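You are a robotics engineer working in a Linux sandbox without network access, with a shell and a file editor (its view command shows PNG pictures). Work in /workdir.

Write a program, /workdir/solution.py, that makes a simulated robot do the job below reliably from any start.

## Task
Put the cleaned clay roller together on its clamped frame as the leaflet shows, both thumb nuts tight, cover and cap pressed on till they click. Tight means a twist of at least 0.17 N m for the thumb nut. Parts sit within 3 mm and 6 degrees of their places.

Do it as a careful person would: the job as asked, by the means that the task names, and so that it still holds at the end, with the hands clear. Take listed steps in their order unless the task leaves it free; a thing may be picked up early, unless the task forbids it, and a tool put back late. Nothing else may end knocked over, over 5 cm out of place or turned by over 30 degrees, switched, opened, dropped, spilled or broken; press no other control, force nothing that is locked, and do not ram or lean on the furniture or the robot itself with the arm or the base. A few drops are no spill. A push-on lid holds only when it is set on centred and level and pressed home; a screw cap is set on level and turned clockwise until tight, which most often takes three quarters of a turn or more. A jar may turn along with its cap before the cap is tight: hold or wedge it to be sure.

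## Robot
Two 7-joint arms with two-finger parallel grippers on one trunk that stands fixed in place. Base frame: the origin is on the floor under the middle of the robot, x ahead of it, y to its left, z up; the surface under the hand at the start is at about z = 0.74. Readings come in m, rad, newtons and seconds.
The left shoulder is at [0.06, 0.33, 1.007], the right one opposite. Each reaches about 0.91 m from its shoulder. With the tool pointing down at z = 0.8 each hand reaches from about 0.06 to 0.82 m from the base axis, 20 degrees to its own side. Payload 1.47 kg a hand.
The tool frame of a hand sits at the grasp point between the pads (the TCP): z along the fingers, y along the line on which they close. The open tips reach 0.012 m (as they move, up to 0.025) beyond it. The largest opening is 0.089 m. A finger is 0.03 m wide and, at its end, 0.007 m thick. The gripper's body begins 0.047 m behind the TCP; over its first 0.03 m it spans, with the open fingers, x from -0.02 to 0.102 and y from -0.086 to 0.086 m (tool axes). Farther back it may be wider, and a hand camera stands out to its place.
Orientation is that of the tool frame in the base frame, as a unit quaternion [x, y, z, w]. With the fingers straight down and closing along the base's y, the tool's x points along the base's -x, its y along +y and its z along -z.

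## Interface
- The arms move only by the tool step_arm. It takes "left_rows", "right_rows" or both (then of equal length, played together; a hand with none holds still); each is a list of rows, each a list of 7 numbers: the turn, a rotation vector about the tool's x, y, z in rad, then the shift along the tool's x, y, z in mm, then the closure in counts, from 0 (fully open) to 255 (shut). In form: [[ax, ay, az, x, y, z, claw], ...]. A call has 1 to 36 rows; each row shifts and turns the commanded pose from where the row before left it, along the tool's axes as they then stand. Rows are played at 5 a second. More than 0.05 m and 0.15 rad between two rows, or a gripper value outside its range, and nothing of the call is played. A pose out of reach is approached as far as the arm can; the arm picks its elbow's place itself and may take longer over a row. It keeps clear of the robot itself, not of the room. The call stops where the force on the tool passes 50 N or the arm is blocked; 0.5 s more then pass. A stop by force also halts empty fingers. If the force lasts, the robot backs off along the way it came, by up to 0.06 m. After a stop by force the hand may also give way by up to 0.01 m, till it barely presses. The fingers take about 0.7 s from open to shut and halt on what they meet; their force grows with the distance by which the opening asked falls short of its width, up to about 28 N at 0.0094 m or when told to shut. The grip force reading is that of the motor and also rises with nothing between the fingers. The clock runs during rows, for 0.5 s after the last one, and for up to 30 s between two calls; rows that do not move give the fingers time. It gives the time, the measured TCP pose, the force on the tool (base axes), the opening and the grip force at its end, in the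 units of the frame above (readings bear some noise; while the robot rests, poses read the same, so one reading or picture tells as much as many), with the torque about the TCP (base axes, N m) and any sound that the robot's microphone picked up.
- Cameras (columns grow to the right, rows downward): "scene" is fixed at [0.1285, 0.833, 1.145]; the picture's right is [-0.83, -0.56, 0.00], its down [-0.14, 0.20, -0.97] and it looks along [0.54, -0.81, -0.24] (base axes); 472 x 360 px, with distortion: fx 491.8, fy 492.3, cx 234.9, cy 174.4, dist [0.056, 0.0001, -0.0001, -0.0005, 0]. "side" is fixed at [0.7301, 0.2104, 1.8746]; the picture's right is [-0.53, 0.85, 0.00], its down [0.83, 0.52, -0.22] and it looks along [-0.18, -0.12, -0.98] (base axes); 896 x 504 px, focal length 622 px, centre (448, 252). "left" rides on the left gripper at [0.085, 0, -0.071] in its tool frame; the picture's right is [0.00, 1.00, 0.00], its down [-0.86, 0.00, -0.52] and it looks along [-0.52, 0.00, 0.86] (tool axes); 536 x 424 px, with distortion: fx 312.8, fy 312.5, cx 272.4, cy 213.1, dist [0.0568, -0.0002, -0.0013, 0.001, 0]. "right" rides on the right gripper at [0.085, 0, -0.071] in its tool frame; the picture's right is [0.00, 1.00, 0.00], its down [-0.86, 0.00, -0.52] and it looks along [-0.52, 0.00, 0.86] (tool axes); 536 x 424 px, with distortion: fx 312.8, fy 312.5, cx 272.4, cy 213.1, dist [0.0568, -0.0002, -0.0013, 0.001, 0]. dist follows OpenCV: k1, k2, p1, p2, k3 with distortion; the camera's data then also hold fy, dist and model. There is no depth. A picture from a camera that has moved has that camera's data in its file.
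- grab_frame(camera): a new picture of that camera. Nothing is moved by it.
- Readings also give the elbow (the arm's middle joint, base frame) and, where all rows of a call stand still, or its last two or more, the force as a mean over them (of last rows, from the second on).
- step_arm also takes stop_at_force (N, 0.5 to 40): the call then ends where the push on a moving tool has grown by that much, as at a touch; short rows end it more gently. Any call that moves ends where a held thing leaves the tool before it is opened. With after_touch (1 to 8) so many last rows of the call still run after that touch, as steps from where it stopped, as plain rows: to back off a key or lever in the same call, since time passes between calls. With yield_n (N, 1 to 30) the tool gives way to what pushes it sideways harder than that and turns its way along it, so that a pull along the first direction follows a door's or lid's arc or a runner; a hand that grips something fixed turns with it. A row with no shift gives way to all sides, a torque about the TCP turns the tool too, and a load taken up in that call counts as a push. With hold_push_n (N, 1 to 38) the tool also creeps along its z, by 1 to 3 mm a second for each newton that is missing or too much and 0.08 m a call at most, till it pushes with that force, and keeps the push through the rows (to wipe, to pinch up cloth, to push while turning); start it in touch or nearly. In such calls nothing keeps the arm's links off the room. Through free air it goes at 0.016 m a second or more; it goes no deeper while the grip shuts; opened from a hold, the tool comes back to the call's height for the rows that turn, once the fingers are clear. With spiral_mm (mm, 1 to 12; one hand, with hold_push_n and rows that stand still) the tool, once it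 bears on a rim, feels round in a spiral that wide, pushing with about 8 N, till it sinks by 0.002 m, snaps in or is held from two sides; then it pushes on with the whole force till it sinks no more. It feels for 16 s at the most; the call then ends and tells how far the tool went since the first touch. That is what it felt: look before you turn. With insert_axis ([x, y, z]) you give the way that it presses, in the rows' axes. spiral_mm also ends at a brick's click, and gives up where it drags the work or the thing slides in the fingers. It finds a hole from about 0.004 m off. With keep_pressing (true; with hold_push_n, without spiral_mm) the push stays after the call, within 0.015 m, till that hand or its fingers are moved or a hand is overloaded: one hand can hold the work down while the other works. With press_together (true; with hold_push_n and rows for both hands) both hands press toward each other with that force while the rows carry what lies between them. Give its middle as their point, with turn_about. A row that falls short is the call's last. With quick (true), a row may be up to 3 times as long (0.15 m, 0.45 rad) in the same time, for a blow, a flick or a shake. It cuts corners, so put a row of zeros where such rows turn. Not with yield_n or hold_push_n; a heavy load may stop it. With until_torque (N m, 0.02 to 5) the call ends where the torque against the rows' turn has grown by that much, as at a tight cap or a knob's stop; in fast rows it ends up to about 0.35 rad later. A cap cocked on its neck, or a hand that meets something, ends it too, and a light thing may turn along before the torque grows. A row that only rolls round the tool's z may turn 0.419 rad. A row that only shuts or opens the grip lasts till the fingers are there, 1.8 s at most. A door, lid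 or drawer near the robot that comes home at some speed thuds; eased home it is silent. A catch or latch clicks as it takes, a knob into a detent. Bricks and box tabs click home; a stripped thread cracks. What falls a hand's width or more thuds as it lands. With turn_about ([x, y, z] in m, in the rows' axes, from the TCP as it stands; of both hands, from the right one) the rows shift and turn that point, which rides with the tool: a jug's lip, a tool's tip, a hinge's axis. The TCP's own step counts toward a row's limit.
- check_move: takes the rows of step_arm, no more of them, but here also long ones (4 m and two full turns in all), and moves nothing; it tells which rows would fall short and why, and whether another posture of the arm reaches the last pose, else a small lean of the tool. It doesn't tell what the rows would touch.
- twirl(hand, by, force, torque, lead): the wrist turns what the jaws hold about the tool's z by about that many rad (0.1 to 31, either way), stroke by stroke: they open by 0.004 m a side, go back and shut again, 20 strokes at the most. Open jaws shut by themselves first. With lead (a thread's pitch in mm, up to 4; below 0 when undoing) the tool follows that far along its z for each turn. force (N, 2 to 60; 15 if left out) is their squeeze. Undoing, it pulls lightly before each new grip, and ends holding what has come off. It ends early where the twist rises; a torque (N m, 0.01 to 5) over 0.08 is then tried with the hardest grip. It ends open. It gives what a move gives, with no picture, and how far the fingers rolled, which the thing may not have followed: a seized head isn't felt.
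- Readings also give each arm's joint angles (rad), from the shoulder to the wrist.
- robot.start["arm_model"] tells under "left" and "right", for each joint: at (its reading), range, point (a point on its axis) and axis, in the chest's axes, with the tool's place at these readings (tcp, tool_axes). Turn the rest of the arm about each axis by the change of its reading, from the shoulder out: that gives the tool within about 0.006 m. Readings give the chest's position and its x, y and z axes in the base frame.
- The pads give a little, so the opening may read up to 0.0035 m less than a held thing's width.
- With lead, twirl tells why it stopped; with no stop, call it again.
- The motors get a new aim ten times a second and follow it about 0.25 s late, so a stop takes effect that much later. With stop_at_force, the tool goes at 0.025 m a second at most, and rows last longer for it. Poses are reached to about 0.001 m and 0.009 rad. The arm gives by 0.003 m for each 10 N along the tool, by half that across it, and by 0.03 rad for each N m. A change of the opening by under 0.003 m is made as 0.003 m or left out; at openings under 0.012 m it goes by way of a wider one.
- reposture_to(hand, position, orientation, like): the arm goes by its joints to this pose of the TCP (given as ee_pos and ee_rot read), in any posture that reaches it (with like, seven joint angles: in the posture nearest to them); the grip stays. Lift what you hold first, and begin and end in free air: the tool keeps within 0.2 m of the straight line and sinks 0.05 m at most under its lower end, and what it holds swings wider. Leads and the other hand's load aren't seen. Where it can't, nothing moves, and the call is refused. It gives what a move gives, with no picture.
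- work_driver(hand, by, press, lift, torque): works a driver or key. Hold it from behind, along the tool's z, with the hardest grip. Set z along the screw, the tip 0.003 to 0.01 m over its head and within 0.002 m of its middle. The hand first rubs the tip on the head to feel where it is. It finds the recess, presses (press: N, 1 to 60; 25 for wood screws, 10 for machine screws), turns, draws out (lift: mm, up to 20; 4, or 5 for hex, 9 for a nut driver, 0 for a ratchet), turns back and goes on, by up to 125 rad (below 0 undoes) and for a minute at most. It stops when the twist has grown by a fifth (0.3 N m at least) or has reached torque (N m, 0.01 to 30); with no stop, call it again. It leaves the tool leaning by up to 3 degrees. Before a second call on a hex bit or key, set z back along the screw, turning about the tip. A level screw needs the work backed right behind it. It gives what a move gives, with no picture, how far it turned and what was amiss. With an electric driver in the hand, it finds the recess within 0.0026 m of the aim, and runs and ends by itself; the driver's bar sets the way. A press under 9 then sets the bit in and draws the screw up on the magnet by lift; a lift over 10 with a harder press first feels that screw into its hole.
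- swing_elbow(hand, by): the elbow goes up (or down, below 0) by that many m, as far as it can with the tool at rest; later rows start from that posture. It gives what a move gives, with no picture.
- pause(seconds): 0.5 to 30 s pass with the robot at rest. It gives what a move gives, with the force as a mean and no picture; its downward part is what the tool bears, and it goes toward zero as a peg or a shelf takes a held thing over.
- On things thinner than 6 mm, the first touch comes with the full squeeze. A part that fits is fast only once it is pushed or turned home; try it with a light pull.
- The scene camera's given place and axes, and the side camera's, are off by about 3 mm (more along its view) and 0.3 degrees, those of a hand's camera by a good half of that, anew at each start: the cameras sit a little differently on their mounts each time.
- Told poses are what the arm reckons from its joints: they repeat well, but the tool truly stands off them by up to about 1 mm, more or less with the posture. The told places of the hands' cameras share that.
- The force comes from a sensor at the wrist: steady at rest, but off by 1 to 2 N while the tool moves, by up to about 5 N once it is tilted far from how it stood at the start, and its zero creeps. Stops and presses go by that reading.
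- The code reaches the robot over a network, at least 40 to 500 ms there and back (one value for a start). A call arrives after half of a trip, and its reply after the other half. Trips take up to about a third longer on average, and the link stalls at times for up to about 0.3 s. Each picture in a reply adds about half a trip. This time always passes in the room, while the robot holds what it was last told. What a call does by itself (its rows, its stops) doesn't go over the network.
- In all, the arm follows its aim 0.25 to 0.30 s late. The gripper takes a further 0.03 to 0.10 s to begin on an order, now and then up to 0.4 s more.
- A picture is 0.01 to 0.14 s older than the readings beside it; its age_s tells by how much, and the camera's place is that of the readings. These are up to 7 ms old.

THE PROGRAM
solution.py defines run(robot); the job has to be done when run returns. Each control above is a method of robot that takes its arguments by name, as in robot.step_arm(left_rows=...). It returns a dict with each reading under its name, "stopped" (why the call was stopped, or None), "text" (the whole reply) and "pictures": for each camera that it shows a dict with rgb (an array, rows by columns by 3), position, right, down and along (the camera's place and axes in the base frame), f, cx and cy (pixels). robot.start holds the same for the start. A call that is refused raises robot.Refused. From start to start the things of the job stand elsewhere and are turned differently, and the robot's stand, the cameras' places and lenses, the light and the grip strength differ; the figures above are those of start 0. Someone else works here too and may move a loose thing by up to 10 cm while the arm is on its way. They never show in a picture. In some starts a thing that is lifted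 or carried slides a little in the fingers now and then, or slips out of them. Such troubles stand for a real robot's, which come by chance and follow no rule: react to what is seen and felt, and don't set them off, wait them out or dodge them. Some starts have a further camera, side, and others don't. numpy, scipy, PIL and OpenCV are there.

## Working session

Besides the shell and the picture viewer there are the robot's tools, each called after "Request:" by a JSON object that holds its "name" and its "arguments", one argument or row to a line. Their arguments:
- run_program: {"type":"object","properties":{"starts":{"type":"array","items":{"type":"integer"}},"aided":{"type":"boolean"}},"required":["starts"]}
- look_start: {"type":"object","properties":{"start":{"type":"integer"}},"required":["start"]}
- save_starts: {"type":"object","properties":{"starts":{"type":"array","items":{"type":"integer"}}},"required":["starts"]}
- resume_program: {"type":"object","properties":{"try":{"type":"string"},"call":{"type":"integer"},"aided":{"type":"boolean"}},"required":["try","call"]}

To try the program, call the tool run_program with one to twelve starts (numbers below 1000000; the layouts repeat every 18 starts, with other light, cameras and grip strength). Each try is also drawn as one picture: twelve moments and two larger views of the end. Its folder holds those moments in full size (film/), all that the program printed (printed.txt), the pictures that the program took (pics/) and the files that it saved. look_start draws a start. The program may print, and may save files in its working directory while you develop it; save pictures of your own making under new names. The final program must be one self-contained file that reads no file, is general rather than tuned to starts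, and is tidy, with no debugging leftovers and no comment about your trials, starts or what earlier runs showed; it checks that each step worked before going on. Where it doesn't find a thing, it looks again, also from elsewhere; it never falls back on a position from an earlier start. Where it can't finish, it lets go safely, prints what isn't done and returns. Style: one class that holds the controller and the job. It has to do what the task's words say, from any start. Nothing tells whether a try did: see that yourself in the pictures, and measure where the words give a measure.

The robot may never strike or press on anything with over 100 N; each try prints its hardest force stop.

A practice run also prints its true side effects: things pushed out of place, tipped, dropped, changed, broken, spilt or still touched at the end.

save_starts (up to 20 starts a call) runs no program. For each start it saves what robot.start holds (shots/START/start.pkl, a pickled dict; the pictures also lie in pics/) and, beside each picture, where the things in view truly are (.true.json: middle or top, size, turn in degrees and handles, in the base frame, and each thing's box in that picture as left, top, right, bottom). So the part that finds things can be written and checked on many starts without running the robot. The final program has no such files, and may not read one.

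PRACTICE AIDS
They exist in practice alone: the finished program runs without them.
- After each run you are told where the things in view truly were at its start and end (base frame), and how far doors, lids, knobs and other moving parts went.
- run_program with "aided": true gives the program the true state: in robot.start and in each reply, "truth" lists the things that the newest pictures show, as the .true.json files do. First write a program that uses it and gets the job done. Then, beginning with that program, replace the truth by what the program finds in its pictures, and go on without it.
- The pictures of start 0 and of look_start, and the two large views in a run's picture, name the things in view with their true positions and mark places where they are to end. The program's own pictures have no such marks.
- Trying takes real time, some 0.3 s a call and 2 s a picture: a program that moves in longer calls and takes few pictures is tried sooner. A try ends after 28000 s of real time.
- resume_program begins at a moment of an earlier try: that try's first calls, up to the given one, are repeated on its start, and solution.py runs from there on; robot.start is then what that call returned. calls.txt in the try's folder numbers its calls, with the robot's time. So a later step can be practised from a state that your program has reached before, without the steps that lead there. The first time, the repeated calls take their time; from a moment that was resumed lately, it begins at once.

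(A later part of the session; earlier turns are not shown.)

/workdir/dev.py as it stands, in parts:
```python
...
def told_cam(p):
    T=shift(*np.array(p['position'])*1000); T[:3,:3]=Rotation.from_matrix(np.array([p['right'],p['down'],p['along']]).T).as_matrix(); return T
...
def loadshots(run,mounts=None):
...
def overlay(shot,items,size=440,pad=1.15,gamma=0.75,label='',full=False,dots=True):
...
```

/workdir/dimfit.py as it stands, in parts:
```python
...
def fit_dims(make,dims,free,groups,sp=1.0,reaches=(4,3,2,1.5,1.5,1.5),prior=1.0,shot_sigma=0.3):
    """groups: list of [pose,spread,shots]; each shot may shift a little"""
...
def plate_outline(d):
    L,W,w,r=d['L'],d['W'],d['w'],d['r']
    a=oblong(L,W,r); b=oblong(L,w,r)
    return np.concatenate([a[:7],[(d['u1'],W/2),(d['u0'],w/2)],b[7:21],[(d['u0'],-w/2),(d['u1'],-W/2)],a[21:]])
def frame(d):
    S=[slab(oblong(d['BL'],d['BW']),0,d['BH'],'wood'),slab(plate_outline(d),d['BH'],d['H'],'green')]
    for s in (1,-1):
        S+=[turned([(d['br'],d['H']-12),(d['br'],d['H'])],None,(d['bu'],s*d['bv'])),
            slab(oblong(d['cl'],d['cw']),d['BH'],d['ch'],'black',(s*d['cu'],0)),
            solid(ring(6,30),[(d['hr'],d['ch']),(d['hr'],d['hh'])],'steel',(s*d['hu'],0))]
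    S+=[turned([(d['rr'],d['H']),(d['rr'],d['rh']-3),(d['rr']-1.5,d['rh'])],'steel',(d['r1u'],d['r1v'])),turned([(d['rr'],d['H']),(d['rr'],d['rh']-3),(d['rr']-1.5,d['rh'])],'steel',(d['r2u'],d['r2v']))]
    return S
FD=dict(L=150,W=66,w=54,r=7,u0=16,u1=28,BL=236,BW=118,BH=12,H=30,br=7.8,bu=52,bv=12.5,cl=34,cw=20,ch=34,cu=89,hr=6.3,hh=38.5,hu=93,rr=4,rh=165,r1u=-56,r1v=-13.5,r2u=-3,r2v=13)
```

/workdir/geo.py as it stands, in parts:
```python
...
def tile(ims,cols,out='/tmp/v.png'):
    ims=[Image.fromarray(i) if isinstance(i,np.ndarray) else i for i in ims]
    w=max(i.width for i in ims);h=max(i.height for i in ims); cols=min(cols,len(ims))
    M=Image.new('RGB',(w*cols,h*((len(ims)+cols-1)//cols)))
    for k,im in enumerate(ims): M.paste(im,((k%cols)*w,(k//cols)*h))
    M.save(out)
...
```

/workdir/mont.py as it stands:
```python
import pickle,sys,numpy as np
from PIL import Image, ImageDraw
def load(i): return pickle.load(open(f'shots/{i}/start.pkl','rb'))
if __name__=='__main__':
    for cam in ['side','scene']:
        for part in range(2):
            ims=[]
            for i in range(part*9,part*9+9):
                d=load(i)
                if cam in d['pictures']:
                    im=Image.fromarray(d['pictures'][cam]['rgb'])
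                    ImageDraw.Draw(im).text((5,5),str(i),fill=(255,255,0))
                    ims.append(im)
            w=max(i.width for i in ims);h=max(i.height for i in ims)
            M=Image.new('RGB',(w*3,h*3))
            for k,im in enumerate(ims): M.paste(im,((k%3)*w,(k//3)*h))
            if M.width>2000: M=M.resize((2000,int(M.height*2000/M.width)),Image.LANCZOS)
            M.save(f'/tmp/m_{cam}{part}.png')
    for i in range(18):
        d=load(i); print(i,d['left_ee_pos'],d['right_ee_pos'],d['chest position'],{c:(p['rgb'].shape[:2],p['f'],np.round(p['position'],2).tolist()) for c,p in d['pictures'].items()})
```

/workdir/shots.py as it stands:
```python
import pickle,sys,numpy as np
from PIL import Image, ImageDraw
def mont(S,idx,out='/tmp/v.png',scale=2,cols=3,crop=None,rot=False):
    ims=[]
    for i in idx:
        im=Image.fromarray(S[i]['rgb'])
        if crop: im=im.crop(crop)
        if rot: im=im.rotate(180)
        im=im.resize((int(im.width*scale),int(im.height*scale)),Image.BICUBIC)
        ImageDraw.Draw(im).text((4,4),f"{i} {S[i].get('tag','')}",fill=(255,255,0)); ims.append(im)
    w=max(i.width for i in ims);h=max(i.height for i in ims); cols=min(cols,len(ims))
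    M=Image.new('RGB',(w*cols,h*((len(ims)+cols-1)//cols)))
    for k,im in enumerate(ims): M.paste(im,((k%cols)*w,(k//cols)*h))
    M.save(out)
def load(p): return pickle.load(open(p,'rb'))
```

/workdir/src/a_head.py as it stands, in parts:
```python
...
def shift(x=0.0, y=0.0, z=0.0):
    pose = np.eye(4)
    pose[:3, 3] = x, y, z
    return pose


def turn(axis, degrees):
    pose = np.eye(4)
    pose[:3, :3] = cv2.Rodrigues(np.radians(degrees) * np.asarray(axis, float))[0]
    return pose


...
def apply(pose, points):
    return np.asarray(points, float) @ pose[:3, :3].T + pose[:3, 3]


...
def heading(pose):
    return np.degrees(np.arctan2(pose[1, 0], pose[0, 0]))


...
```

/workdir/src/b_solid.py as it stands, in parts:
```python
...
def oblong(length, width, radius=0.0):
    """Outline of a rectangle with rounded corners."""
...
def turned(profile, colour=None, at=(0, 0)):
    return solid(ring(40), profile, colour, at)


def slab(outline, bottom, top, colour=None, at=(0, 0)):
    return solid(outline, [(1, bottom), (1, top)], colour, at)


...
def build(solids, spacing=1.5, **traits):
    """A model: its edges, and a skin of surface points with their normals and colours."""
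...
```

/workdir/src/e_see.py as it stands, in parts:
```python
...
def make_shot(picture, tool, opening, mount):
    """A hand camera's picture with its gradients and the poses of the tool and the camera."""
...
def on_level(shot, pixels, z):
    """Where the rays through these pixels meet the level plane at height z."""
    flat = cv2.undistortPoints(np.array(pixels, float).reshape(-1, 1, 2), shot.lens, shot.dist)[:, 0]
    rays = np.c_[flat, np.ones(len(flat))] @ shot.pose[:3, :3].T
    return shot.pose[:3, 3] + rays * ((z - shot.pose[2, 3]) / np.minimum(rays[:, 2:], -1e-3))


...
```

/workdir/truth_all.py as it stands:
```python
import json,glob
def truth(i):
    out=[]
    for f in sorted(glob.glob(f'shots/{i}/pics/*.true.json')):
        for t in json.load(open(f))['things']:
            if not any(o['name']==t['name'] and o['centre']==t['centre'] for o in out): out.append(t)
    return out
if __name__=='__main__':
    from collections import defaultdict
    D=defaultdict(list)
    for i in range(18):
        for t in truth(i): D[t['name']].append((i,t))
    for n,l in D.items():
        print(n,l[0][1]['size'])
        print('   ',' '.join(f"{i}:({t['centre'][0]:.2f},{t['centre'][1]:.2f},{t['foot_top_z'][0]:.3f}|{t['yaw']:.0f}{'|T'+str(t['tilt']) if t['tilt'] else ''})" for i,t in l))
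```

View /tmp/v.png

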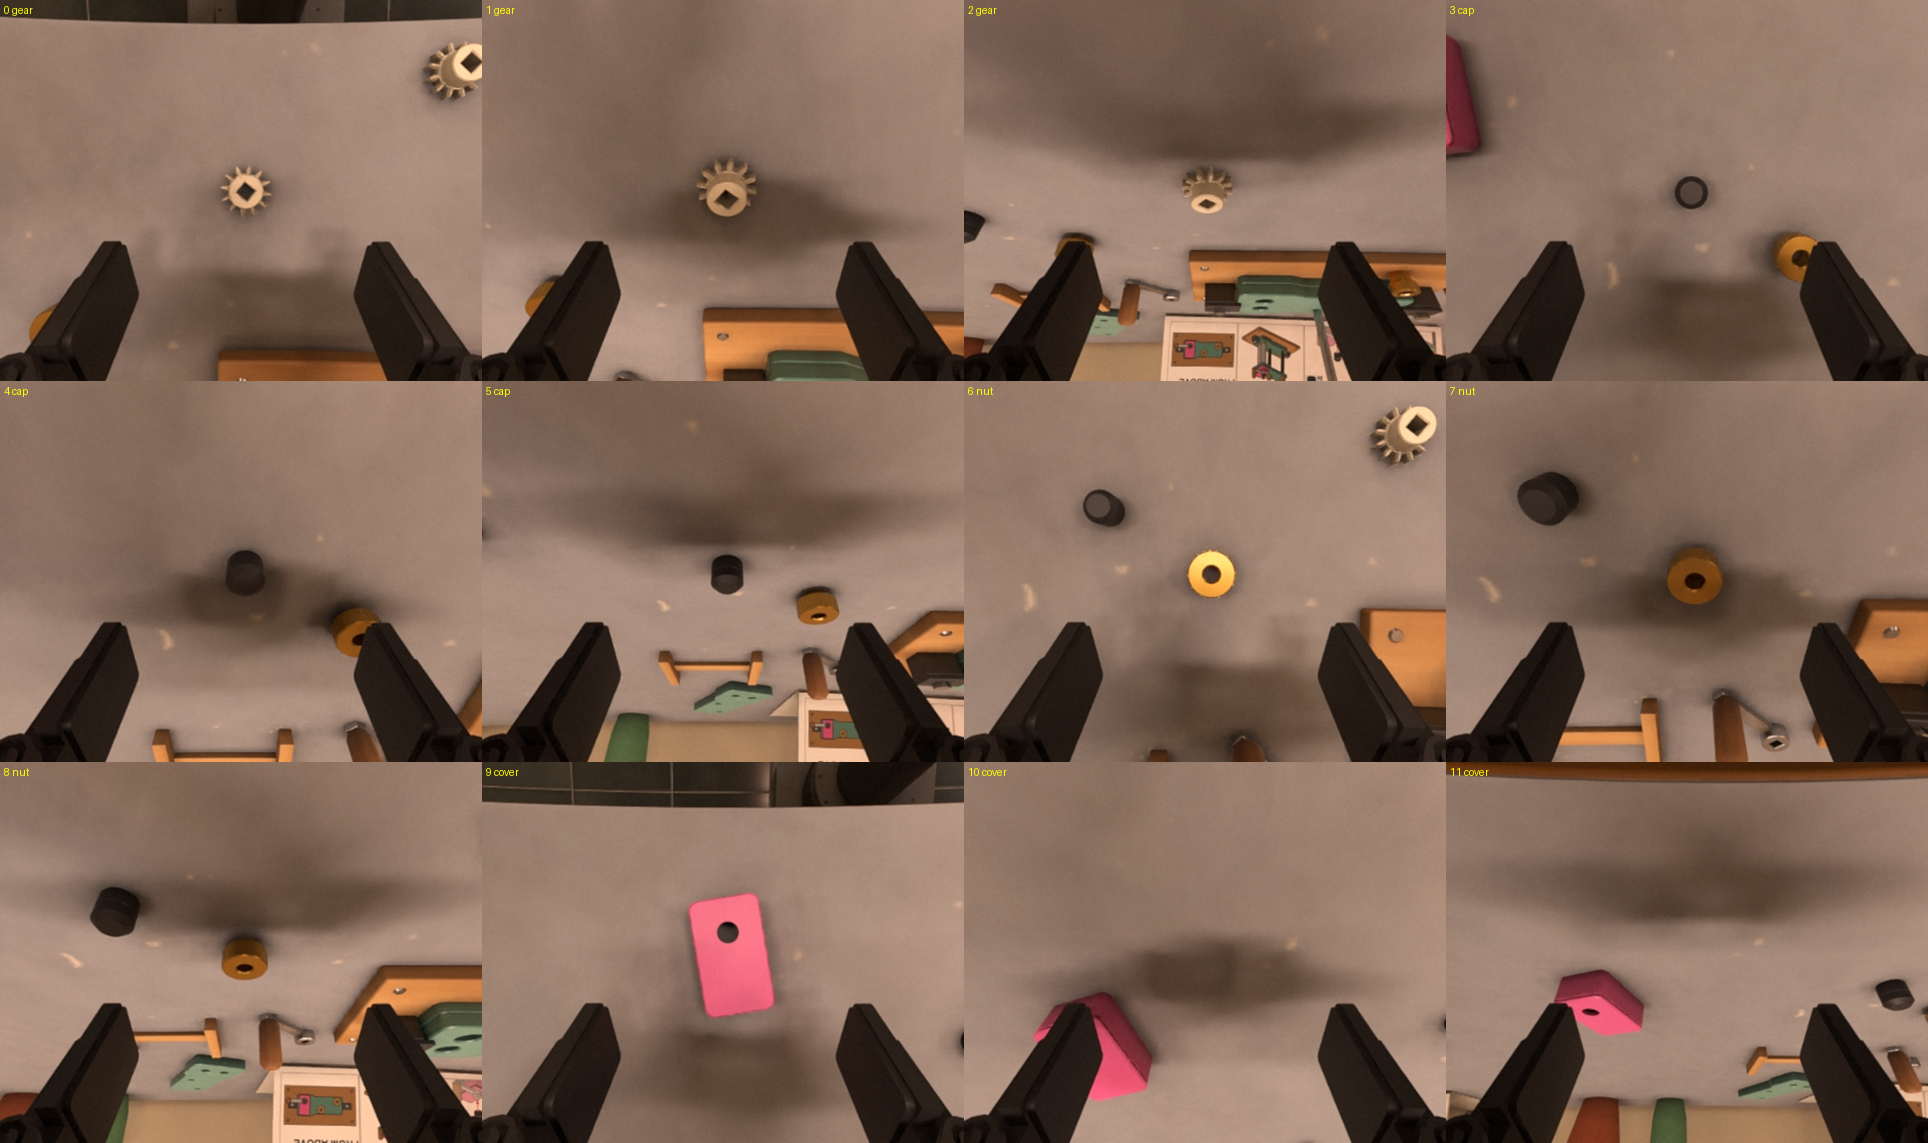

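View /tmp/v2.png

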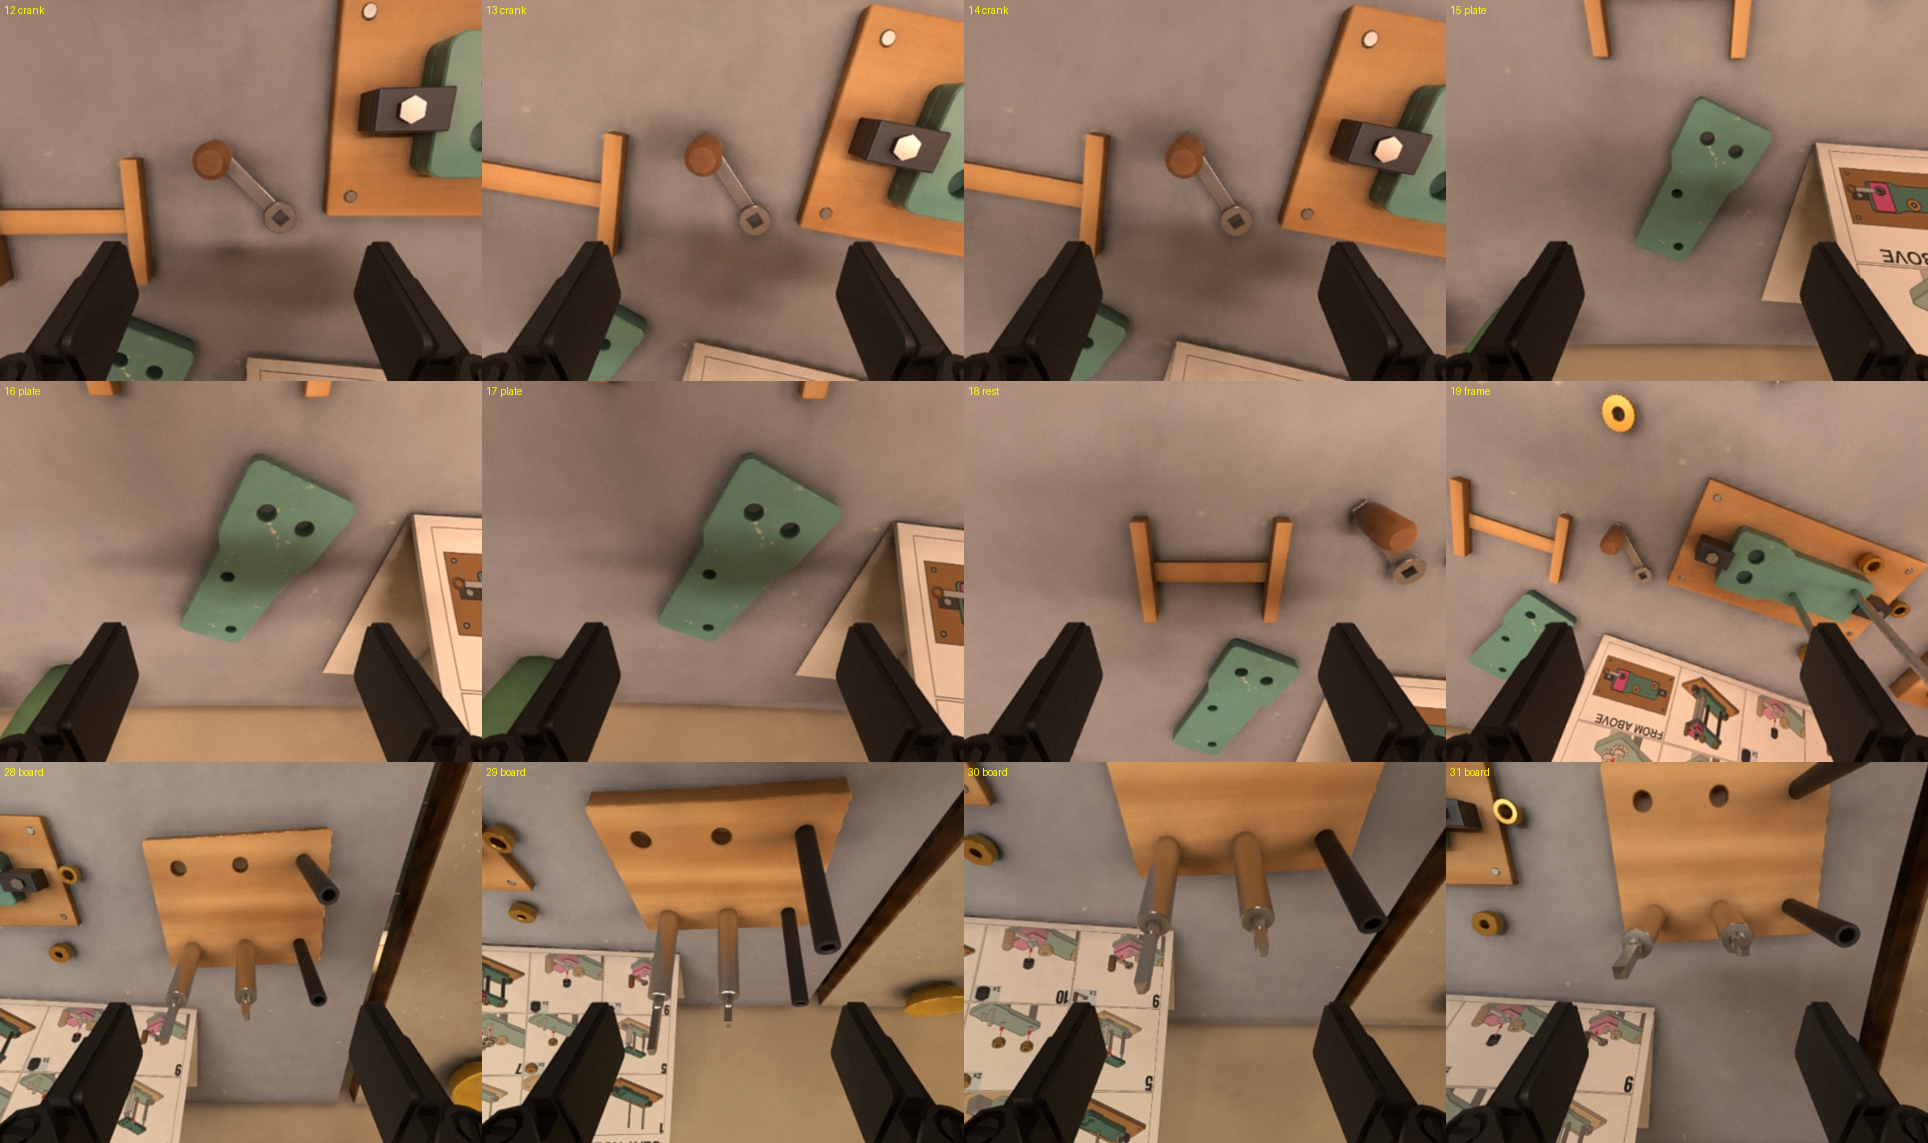

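```bash
cd /workdir && cat > fitparts.py <<'EOF'
from dimfit import *
import sys
S=loadshots('003_start0'); S6=loadshots('006_start0')
def at(x,y,yaw,z=740): return shift(x,y,z)@turn(Z,yaw)
def sq(a): return oblong(a,a)
def gear_outline(d):
    pts=[]
    for k in range(12):
        R=turn(Z,30*k+d['ph'])[:2,:2]
        pts+= [R@p for p in [(d['r0'],-d['w0']),(d['r1'],-d['w1']),(d['r1'],d['w1']),(d['r0'],d['w0'])]]
    return np.array(pts)
def gear(d): return [slab(gear_outline(d),0,d['th'],'c'),turned([(d['hr'],d['th']),(d['hr'],d['h'])],'c'),slab(sq(d['sq']),0,d['h'])]
def cap(d): return [turned([(d['r'],0),(d['r'],d['h']-d['c']),(d['rt'],d['h'])],'k')]
def nut(d): return [turned([(d['cr'],0),(d['cr'],d['ch']),(d['r'],d['ch']),(d['r'],d['h'])],'b'),turned([(d['br'],0),(d['br'],d['h'])])]
def cover(d): return [slab(oblong(d['w'],d['l'],d['r']),0,d['h'],'p'),turned([(d['hr'],0),(d['hr'],d['h'])],None,(d['hx'],d['hy']))]
def crank(d): return [turned([(d['r'],0),(d['r'],d['hh'])],'s'),slab(oblong(d['al'],d['aw']),0,d['ah'],'s',(d['al']/2,0)),
    turned([(d['gr']-1,d['g0']),(d['gr'],d['g0']+2),(d['gr'],d['h']-d['c']),(d['gt'],d['h'])],'w',(d['gu'],0)),slab(sq(d['sq']),0,d['hh'])]
def plate(d): return [slab(plate_outline(d),0,d['H'],'g')]+[turned([(d[r],0),(d[r],d['H'])],None,(d[u],s*d[v])) for r,u,v,s in (('br','bu','bv',1),('br','bu','bv',-1),('rr','r1u','r1v',1),('rr','r2u','r2v',1))]
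if __name__=='__main__':
  ims=[]
  def show(m,T,shots):
    for s in shots: ims.append(overlay(s,[(m,T)],size=380))
  flat=[3,3,0.5,0.3,0.3,10]
  d=dict(ph=0,r0=10,r1=14.5,w0=1.6,w1=0.6,th=7,hr=9,h=16,sq=8)
  best=[]
  for ph in (0,7.5,15,22.5):
    d['ph']=ph; m=build(gear(d),1.0); T,s=fit(m,at(441,-59,142),S[0:3],flat); best.append((s,ph,T)); print(ph,s,heading(T))
  s,d['ph'],T=max(best,key=lambda b:b[0])
  d,(T,),m=fit_dims(gear,d,list(d),[[T,flat,S[0:3]]]); print(T[:3,3],heading(T)); show(m,T,S[0:3])
  d=dict(r=9,h=17,c=3,rt=6.3); d,(T,),m=fit_dims(cap,d,list(d),[[at(481,-219,0),flat,S[3:9]]]); print(T[:3,3]); show(m,T,S[3:5])
  d=dict(cr=7.7,ch=5,r=12,h=16,br=4.5); d,(T,),m=fit_dims(nut,d,list(d),[[at(516,-161,0),flat,S[5:9]]]); print(T[:3,3]); show(m,T,S[6:9])
  d=dict(w=37,l=62,r=4,h=21,hr=6,hx=0,hy=-12.5)
  for yaw in (-80,100):
    T,s=fit(build(cover(d),1.0),at(431,-361,yaw),S[9:10],flat); print(yaw,s); best.append((s+10,yaw,T))
  T=max(best,key=lambda b:b[0])[2]
  d,(T,),m=fit_dims(cover,d,list(d),[[T,[3,3,.1,.1,.1,5],S[9:10]]],prior=2); print(T[:3,3],heading(T)); show(m,T,S[9:10])
  d=dict(r=9.5,hh=8,al=55,aw=12,ah=5,gr=9,g0=6,h=43,c=3,gt=6.5,gu=54.5,sq=8)
  T=at(637,-121,-136)@shift(-27,0,0); T,s=fit(build(crank(d),1.0),T,S[12:15]+S[18:20],flat); print(s)
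  d,(T,),m=fit_dims(crank,d,list(d),[[T,flat,S[12:15]+S[18:20]+S[7:9]]],prior=2); print(T[:3,3],heading(T)); show(m,T,[S[12],S[18],S[7]])
  d=dict(L=152,W=66,w=54,r=7,u0=16.4,u1=28.7,H=12,br=6,bu=51.2,bv=12.5,rr=4.7,r1u=-57.75,r1v=-12.8,r2u=-3.7,r2v=13.1)
  for yaw in (154,-26):
    T,s=fit(build(plate(d),1.5),at(806,-219,yaw),S[15:17],flat,reaches=(8,5,3,2)); print(yaw,s); best.append((s+20,yaw,T))
  T=max(best,key=lambda b:b[0])[2]
  d,(T,),m=fit_dims(plate,d,list(d),[[T,flat,S[15:17]+S[18:20]]],prior=2); print(T[:3,3],heading(T)); show(m,T,[S[15],S[16],S[18]])
  tile(ims,5)
EOF
python3 fitparts.py
```

```text
0 0.5025346728228892 141.83540027936402
7.5 0.4677566001042141 135.20766789445926
15 0.3449711058195282 140.1384058960762
22.5 0.47349798005917443 148.61721704640746
ph=-0.04(0.77) r0=9.69(0.08) r1=14.30(0.08) w0=1.49(0.07) w1=0.63(0.06) th=6.01(0.24) hr=8.96(0.05) h=15.63(0.22) sq=7.71(0.12)
support [0.7  0.56 0.54]
[440.45 -59.54 740.05] 141.68088229877378
r=8.89(0.02) h=16.29(0.09) c=3.07(0.07) rt=6.00(0.03)
support [0.97 0.68 0.82 0.87 0.8  0.8 ]
[ 481.03 -219.05  740.6 ]
cr=7.65(0.29) ch=5.29(0.26) r=12.12(0.04) h=16.06(0.25) br=4.94(0.03)
support [0.58 0.85 0.62 0.63]
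[ 515.54 -160.64  739.95]
-80 0.708968110661874
100 0.529868456558763
w=36.94(0.45) l=61.89(0.75) r=4.94(0.30) h=20.21(1.77) hr=5.75(0.09) hx=0.05(0.10) hy=-12.68(0.19)
support [0.82]
[ 431.1  -359.66  737.92] -80.4143064846315
0.4457861260273212
r=9.59(0.05) hh=9.05(0.16) al=55.35(0.32) aw=10.03(0.10) ah=4.72(0.14) gr=8.88(0.03) g0=5.57(0.17) h=42.80(0.21) c=4.32(0.20) gt=6.02(0.04) gu=53.87(0.14) sq=8.44(0.12)
support [0.62 0.66 0.65 0.56 0.55 0.66 0.63]
[ 655.99 -101.4   739.94] -135.81836880203358
154 0.5085592525501051
-26 0.15801030551559986
L=152.18(0.49) W=65.72(0.21) w=53.58(0.19) r=6.82(0.32) u0=15.40(0.59) u1=28.51(0.57) H=10.44(0.15) br=5.67(0.06) bu=50.93(0.23) bv=12.61(0.09) rr=4.57(0.08) r1u=-58.64(0.28) r1v=-13.10(0.19) r2u=-4.48(0.20) r2v=12.97(0.15)
support [0.67 0.64 0.82 0.77]
[ 806.23 -217.75  739.9 ] 154.4975857109615
```

View /tmp/v.png

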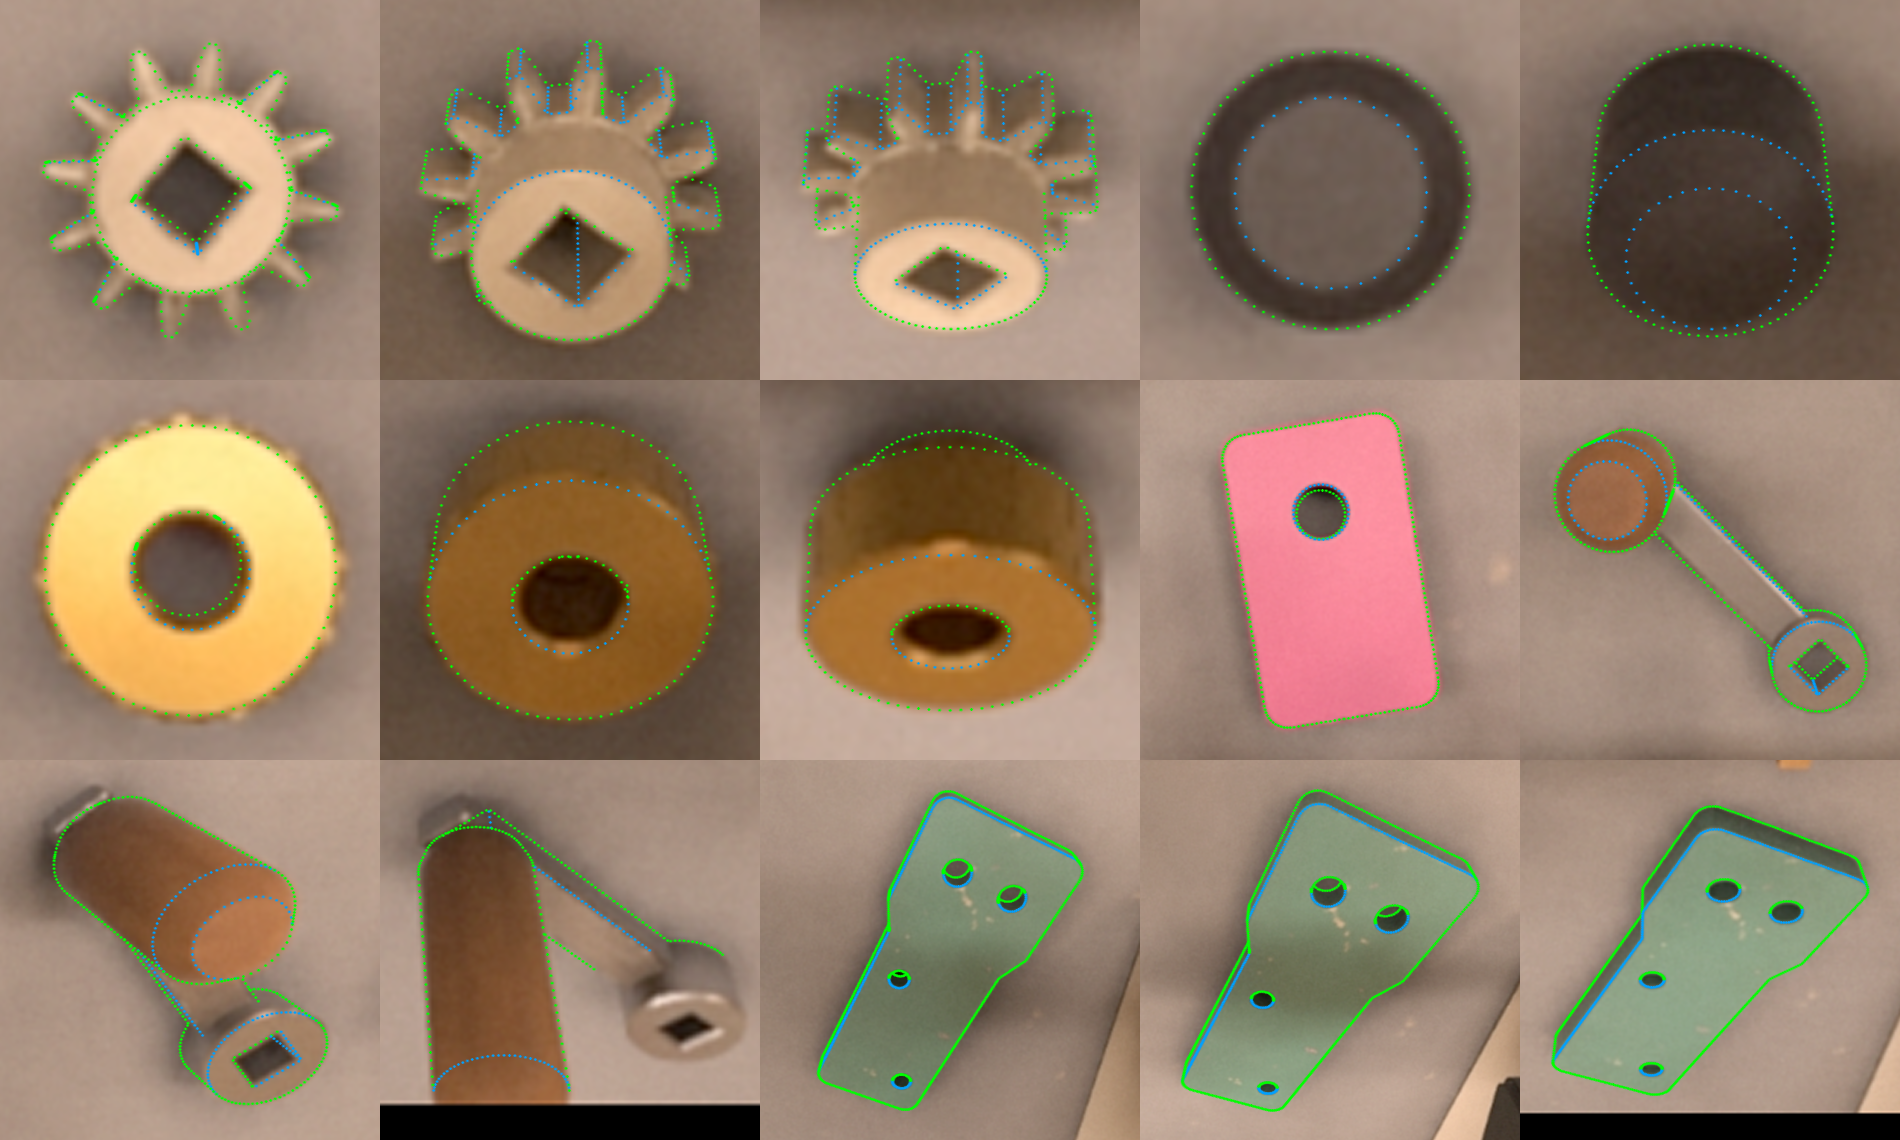

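```bash
cd /workdir && python3 mont.py | head -3 | cut -c1-400; ls /tmp/m_*
```

```text
0 [0.3887, 0.2505, 1.0636] [0.3809, -0.0872, 1.1067] [-0.0, -0.0001, 1.0071] {'scene': ((360, 472), 491.8, [0.13, 0.83, 1.14]), 'right': ((424, 536), 312.8, [0.29, -0.09, 1.18]), 'left': ((424, 536), 312.8, [0.3, 0.25, 1.13]), 'side': ((504, 896), 621.9, [0.73, 0.21, 1.87])}
1 [0.434, 0.3769, 1.0651] [0.4621, -0.0205, 1.0812] [0.0, -0.0002, 1.0069] {'scene': ((360, 472), 489.7, [0.03, -0.69, 1.21]), 'right': ((424, 536), 312.8, [0.38, -0.02, 1.15]), 'left': ((424, 536), 312.8, [0.35, 0.38, 1.14]), 'side': ((504, 896), 635.5, [0.29, 0.01, 1.87])}
2 [0.4136, 0.3944, 1.0947] [0.3828, -0.0826, 1.1345] [-0.0001, 0.0001, 1.007] {'scene': ((360, 472), 423.8, [0.11, -0.73, 1.33]), 'right': ((424, 536), 312.8, [0.3, -0.08, 1.2]), 'left': ((424, 536), 312.8, [0.33, 0.39, 1.17]), 'side': ((504, 896), 565.5, [0.32, 0.09, 1.91])}
/tmp/m_scene0.png
/tmp/m_scene1.png
/tmp/m_side0.png
/tmp/m_side1.png
```

View /tmp/m_side0.png

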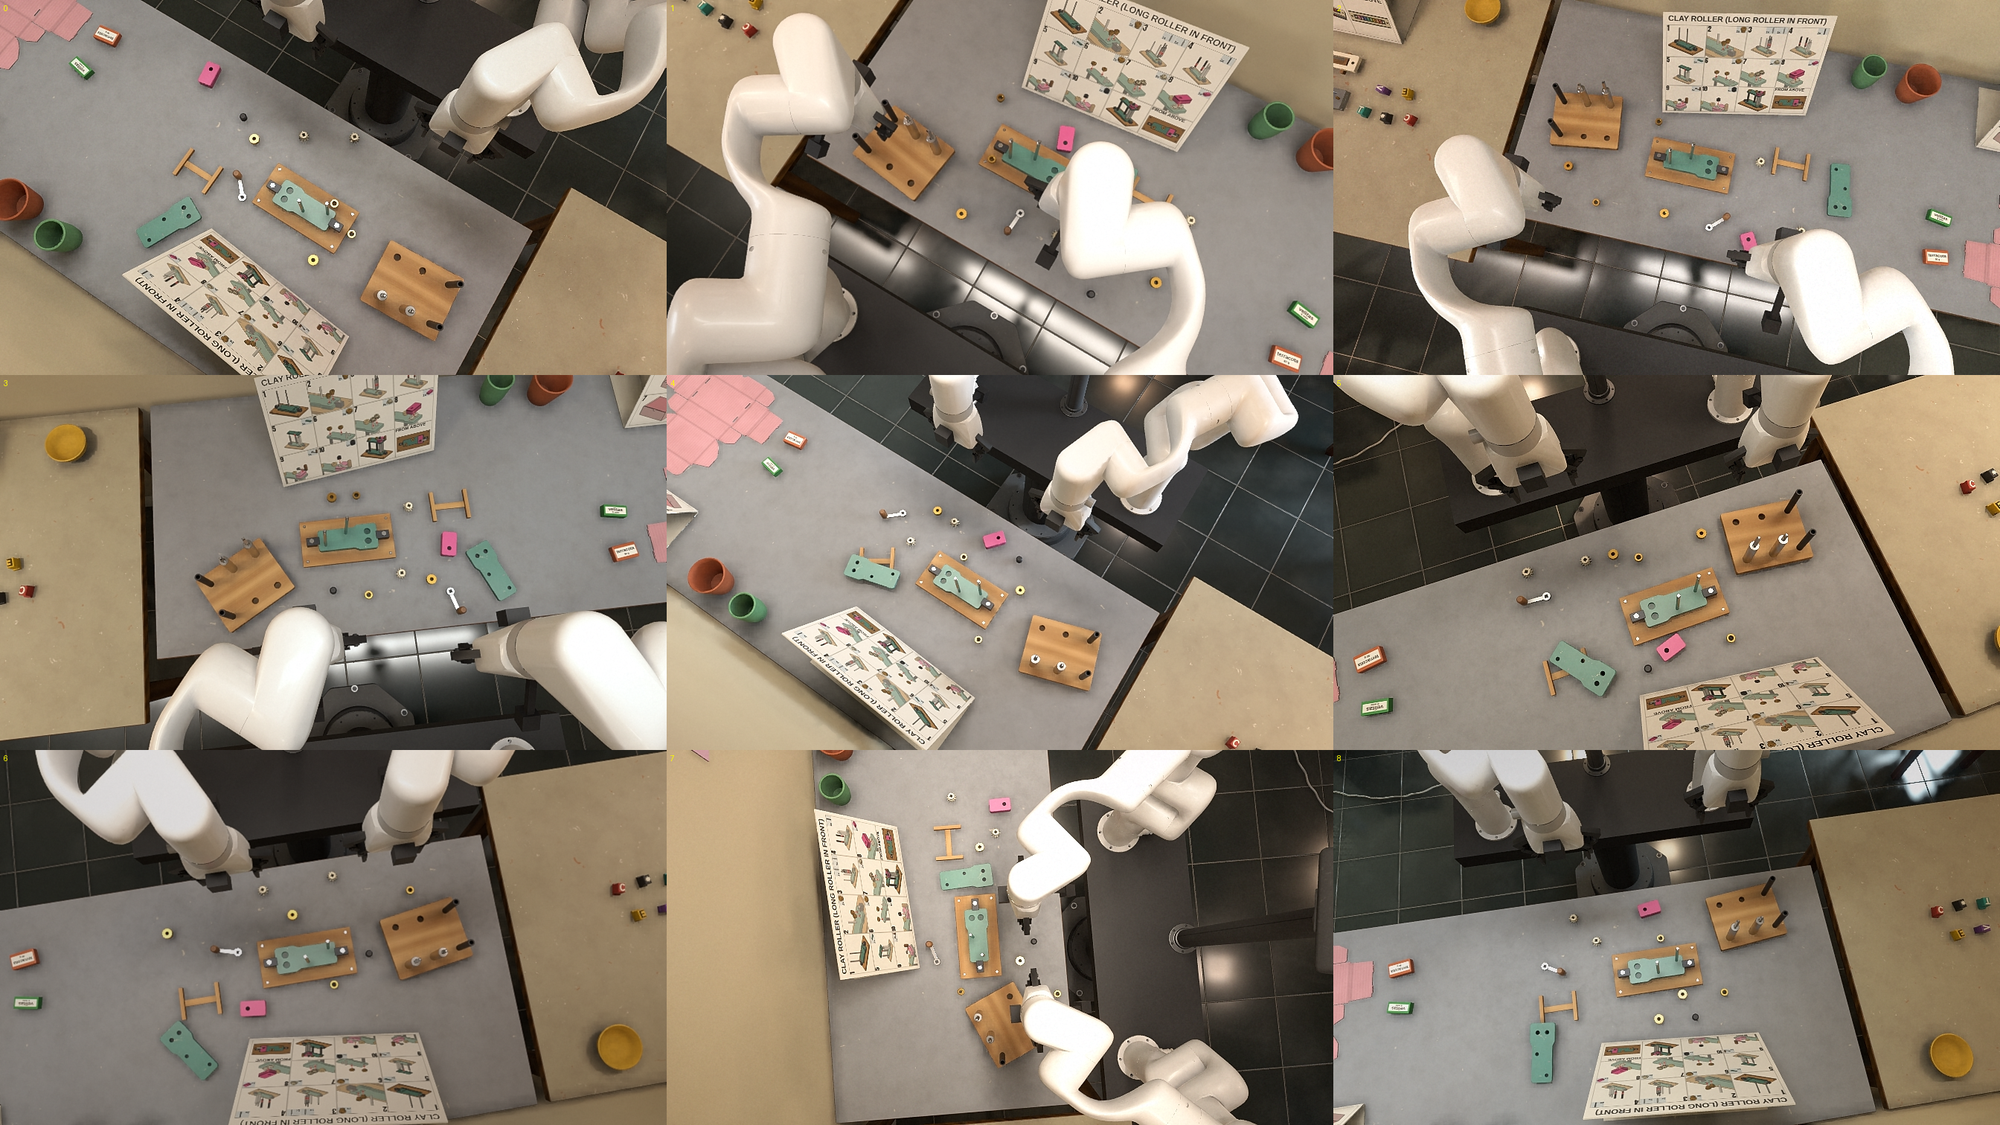

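View /tmp/m_side1.png

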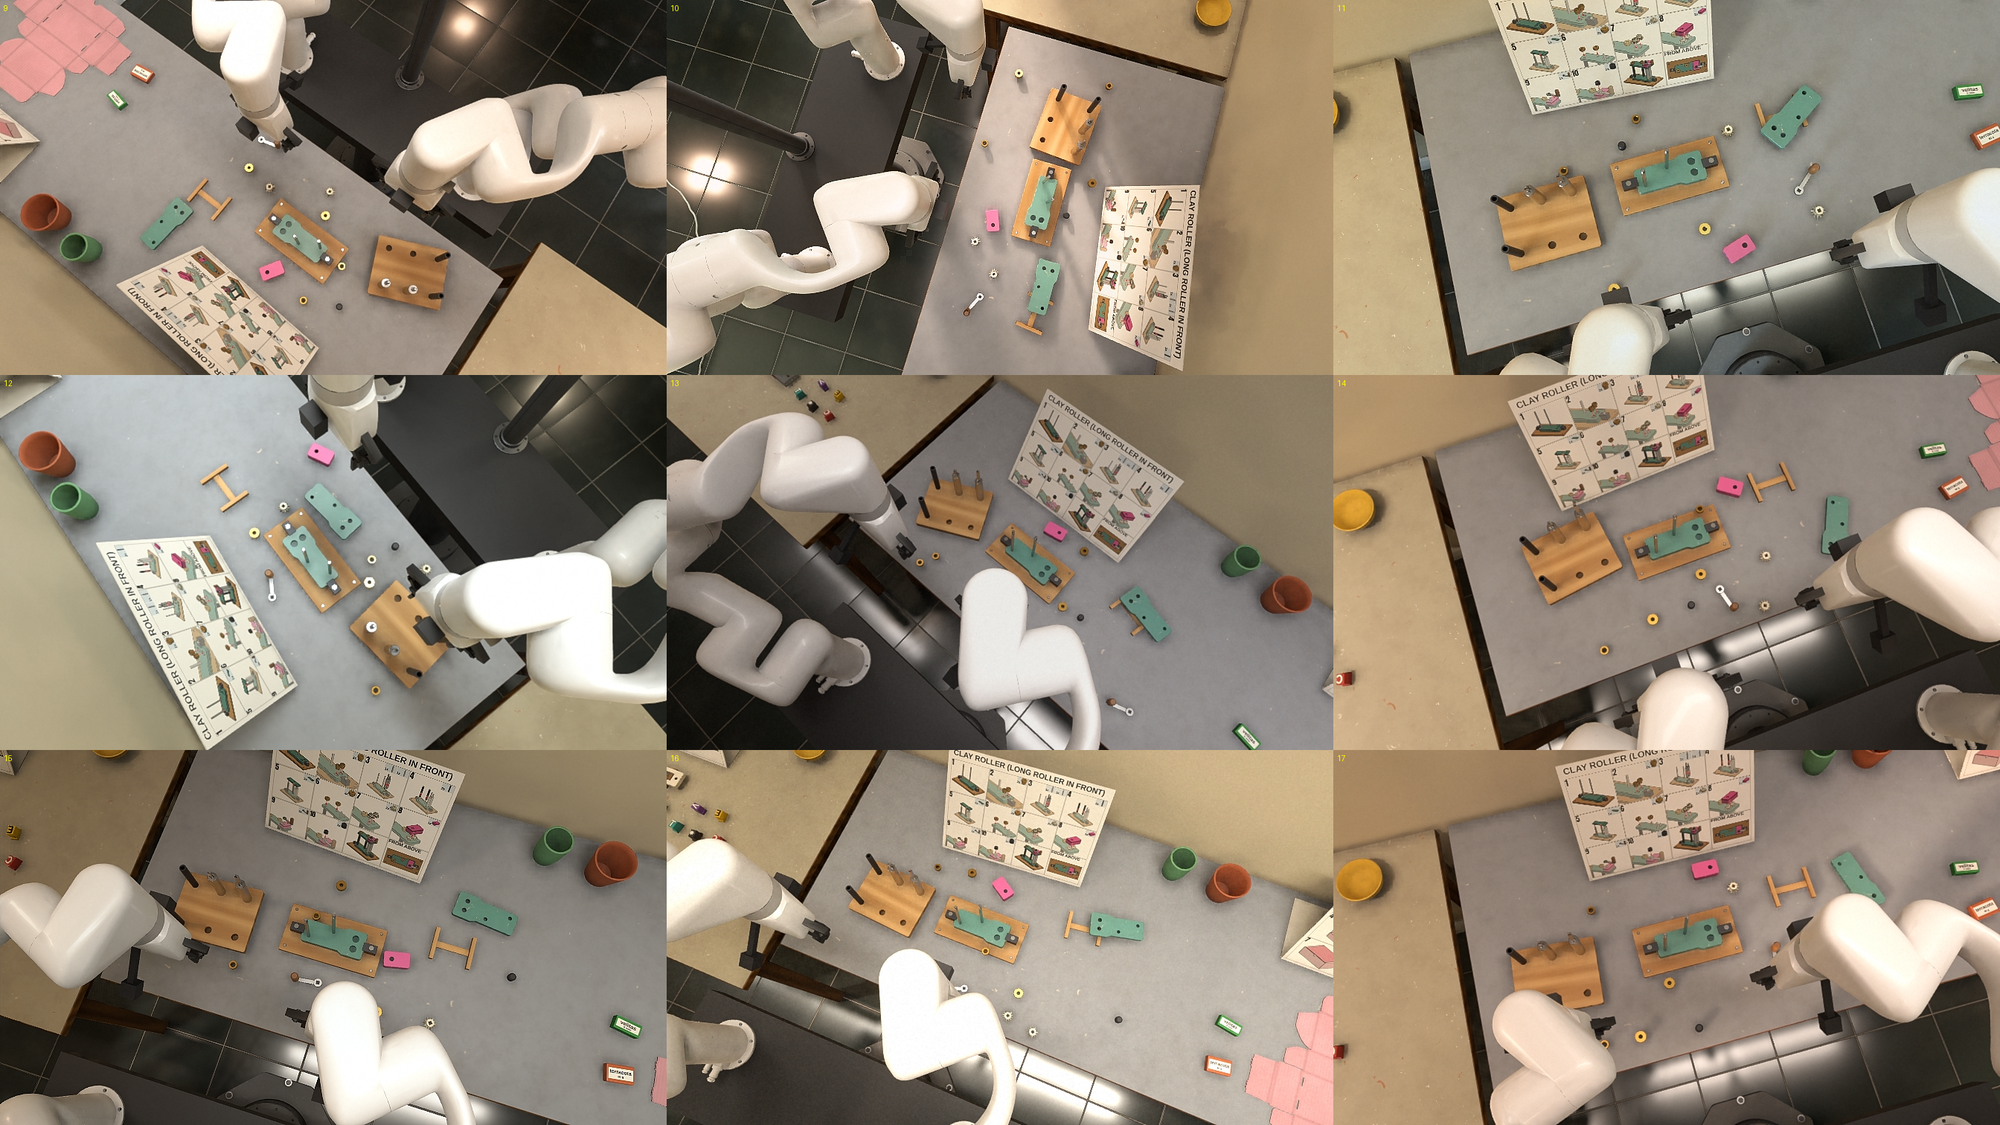

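```bash
cd /workdir && cat > frames.py <<'EOF'
from dimfit import *
from truth_all import truth
import json
FD2=dict(FD); FD2.update(L=151.5,W=65.5,w=53.5,u0=16,u1=28.7,BL=240,BW=119,BH=10.6,H=29,br=8.08,bu=51.2,rr=3.9,r1u=-58,r1v=-13,r2u=-4,r2v=13,ch=33,cu=88.5,hr=6.1,hh=37.6,hu=92)
m=build(frame(FD2),3)
def fixed_shot(p):
    s=make_shot(p,shift(0,0,5000),88,np.eye(4)); s.pose=told_cam(p); s.raw=p['rgb']; return s
out={}
for i in range(18):
    d=pickle.load(open(f'shots/{i}/start.pkl','rb')); T=truth(i)
    pl=[t for t in T if 'side plate' in t['name']]
    shots=[fixed_shot(d['pictures'][c]) for c in ('side','scene')]
    best=(0,None)
    for s in shots:
        rgb=s.rgb; g=(rgb[...,1]>rgb[...,0]*1.12)&(rgb[...,1]>rgb[...,2]*0.98)&(rgb[...,1]>40)
        n,lab,st,c=cv2.connectedComponentsWithStats(cv2.morphologyEx(g.astype(np.uint8),cv2.MORPH_CLOSE,np.ones((5,5))))
        for k in range(1,n):
            if st[k,4]<300: continue
            p=on_level(s,[c[k]],768)[0]
            if not(350<p[0]<850 and abs(p[1])<400): continue
            for dx in (0,):
              for dy in (-20,0,20):
                P,sup=fit(m,shift(p[0]+dx,p[1]+dy,740)@turn(Z,-90),[s],[20,20,1,.3,.3,10],reaches=(12,8,5,3,2))
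                if sup>best[0]: best=(sup,P)
    P=best[1]; out[i]=P.tolist()
    def rad(p): return min(np.hypot(p[0]-60,p[1]-330),np.hypot(p[0]-60,p[1]+330))
    pts=apply(P,[(-58,-13,0),(-4,13,0),(51,-12.5,0),(51,12.5,0)])
    far=[(t['name'].split()[-1],int(rad(np.array(t['centre'])*1000)),int(t['yaw'])) for t in T if rad(np.array(t['centre'])*1000)>690 and 'board' not in t['name']]
    print(i,round(best[0],2),P[:2,3].round(),round(heading(P),1),'L',[int(np.hypot(p[0]-60,p[1]-330)) for p in pts],'R',[int(np.hypot(p[0]-60,p[1]+330)) for p in pts],far)
json.dump(out,open('frames.json','w'))
EOF
python3 frames.py
```

```text
0 0.81 [595.  43.] -89.9 L [570, 617, 622, 643] R [676, 665, 613, 635] [('plate', 754, 154)]
1 0.75 [596. 105.] -89.6 L [548, 591, 592, 614] R [717, 702, 649, 669] [('cover', 691, -70)]
2 0.76 [645.  97.] -89.9 L [597, 640, 639, 661] R [749, 736, 684, 705] [('bush', 701, 45), ('roller', 707, -82), ('roller', 703, -82), ('tube', 706, -82)]
3 0.78 [645.  -8.] -90.1 L [636, 684, 691, 712] R [686, 681, 633, 655] [('bush', 758, 133), ('nut', 768, 130)]
4 0.78 [595.  44.] -89.9 L [569, 616, 621, 643] R [677, 665, 614, 635] []
5 0.81 [545.  -6.] -90.1 L [547, 597, 610, 629] R [607, 596, 545, 567] []
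6 0.8 [497. -61.] -90.0 L [538, 593, 612, 630] R [535, 526, 477, 499] []
7 0.75 [496. -65.] -90.5 L [540, 595, 614, 632] R [532, 523, 473, 496] []
8 0.79 [594.  98.] -90.1 L [549, 592, 592, 614] R [712, 696, 643, 663] [('plate', 716, 173), ('nut', 714, -180), ('cap', 696, -38)]
9 0.81 [494.  42.] -90.0 L [479, 529, 540, 560] R [601, 584, 529, 550] []
10 0.76 [641.  46.] -90.0 L [611, 656, 659, 681] R [715, 705, 655, 677] [('bush', 694, -110), ('nut', 738, 87), ('cap', 732, -59)]
11 0.75 [639. 142.] -89.8 L [580, 620, 615, 638] R [775, 759, 706, 726] [('bush', 742, -177), ('gear', 723, -82)]
12 0.78 [491. -58.] -90.0 L [532, 586, 606, 623] R [532, 522, 472, 495] []
13 0.77 [594. 142.] -90.1 L [536, 576, 573, 596] R [742, 724, 669, 689] [('nut', 721, 97)]
14 0.77 [648.  99.] -90.0 L [600, 642, 641, 663] R [753, 741, 688, 709] [('roller', 693, -82), ('bush', 712, -147), ('cover', 716, -37)]
15 0.78 [590. -53.] -90.0 L [610, 662, 675, 694] R [616, 611, 564, 587] [('plate', 708, 83), ('nut', 734, -150)]
16 0.76 [ 595. -154.] -90.0 L [673, 728, 747, 765] R [571, 576, 536, 561] [('bush', 721, 129), ('plate', 699, 104), ('nut', 727, -33)]
17 0.75 [648.  95.] -89.9 L [602, 644, 643, 665] R [750, 738, 686, 707] [('gear', 740, -33), ('bush', 715, -123), ('cover', 813, -1)]
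```

```bash
cd /workdir && python3 -c "
from shots import *
S=load('runs/003_start0/shots.pkl')
mont(S,[20,21,22,23,24,25,26,27],'/tmp/v.png',scale=0.9,cols=4)
"
```

```text
(no output)
```

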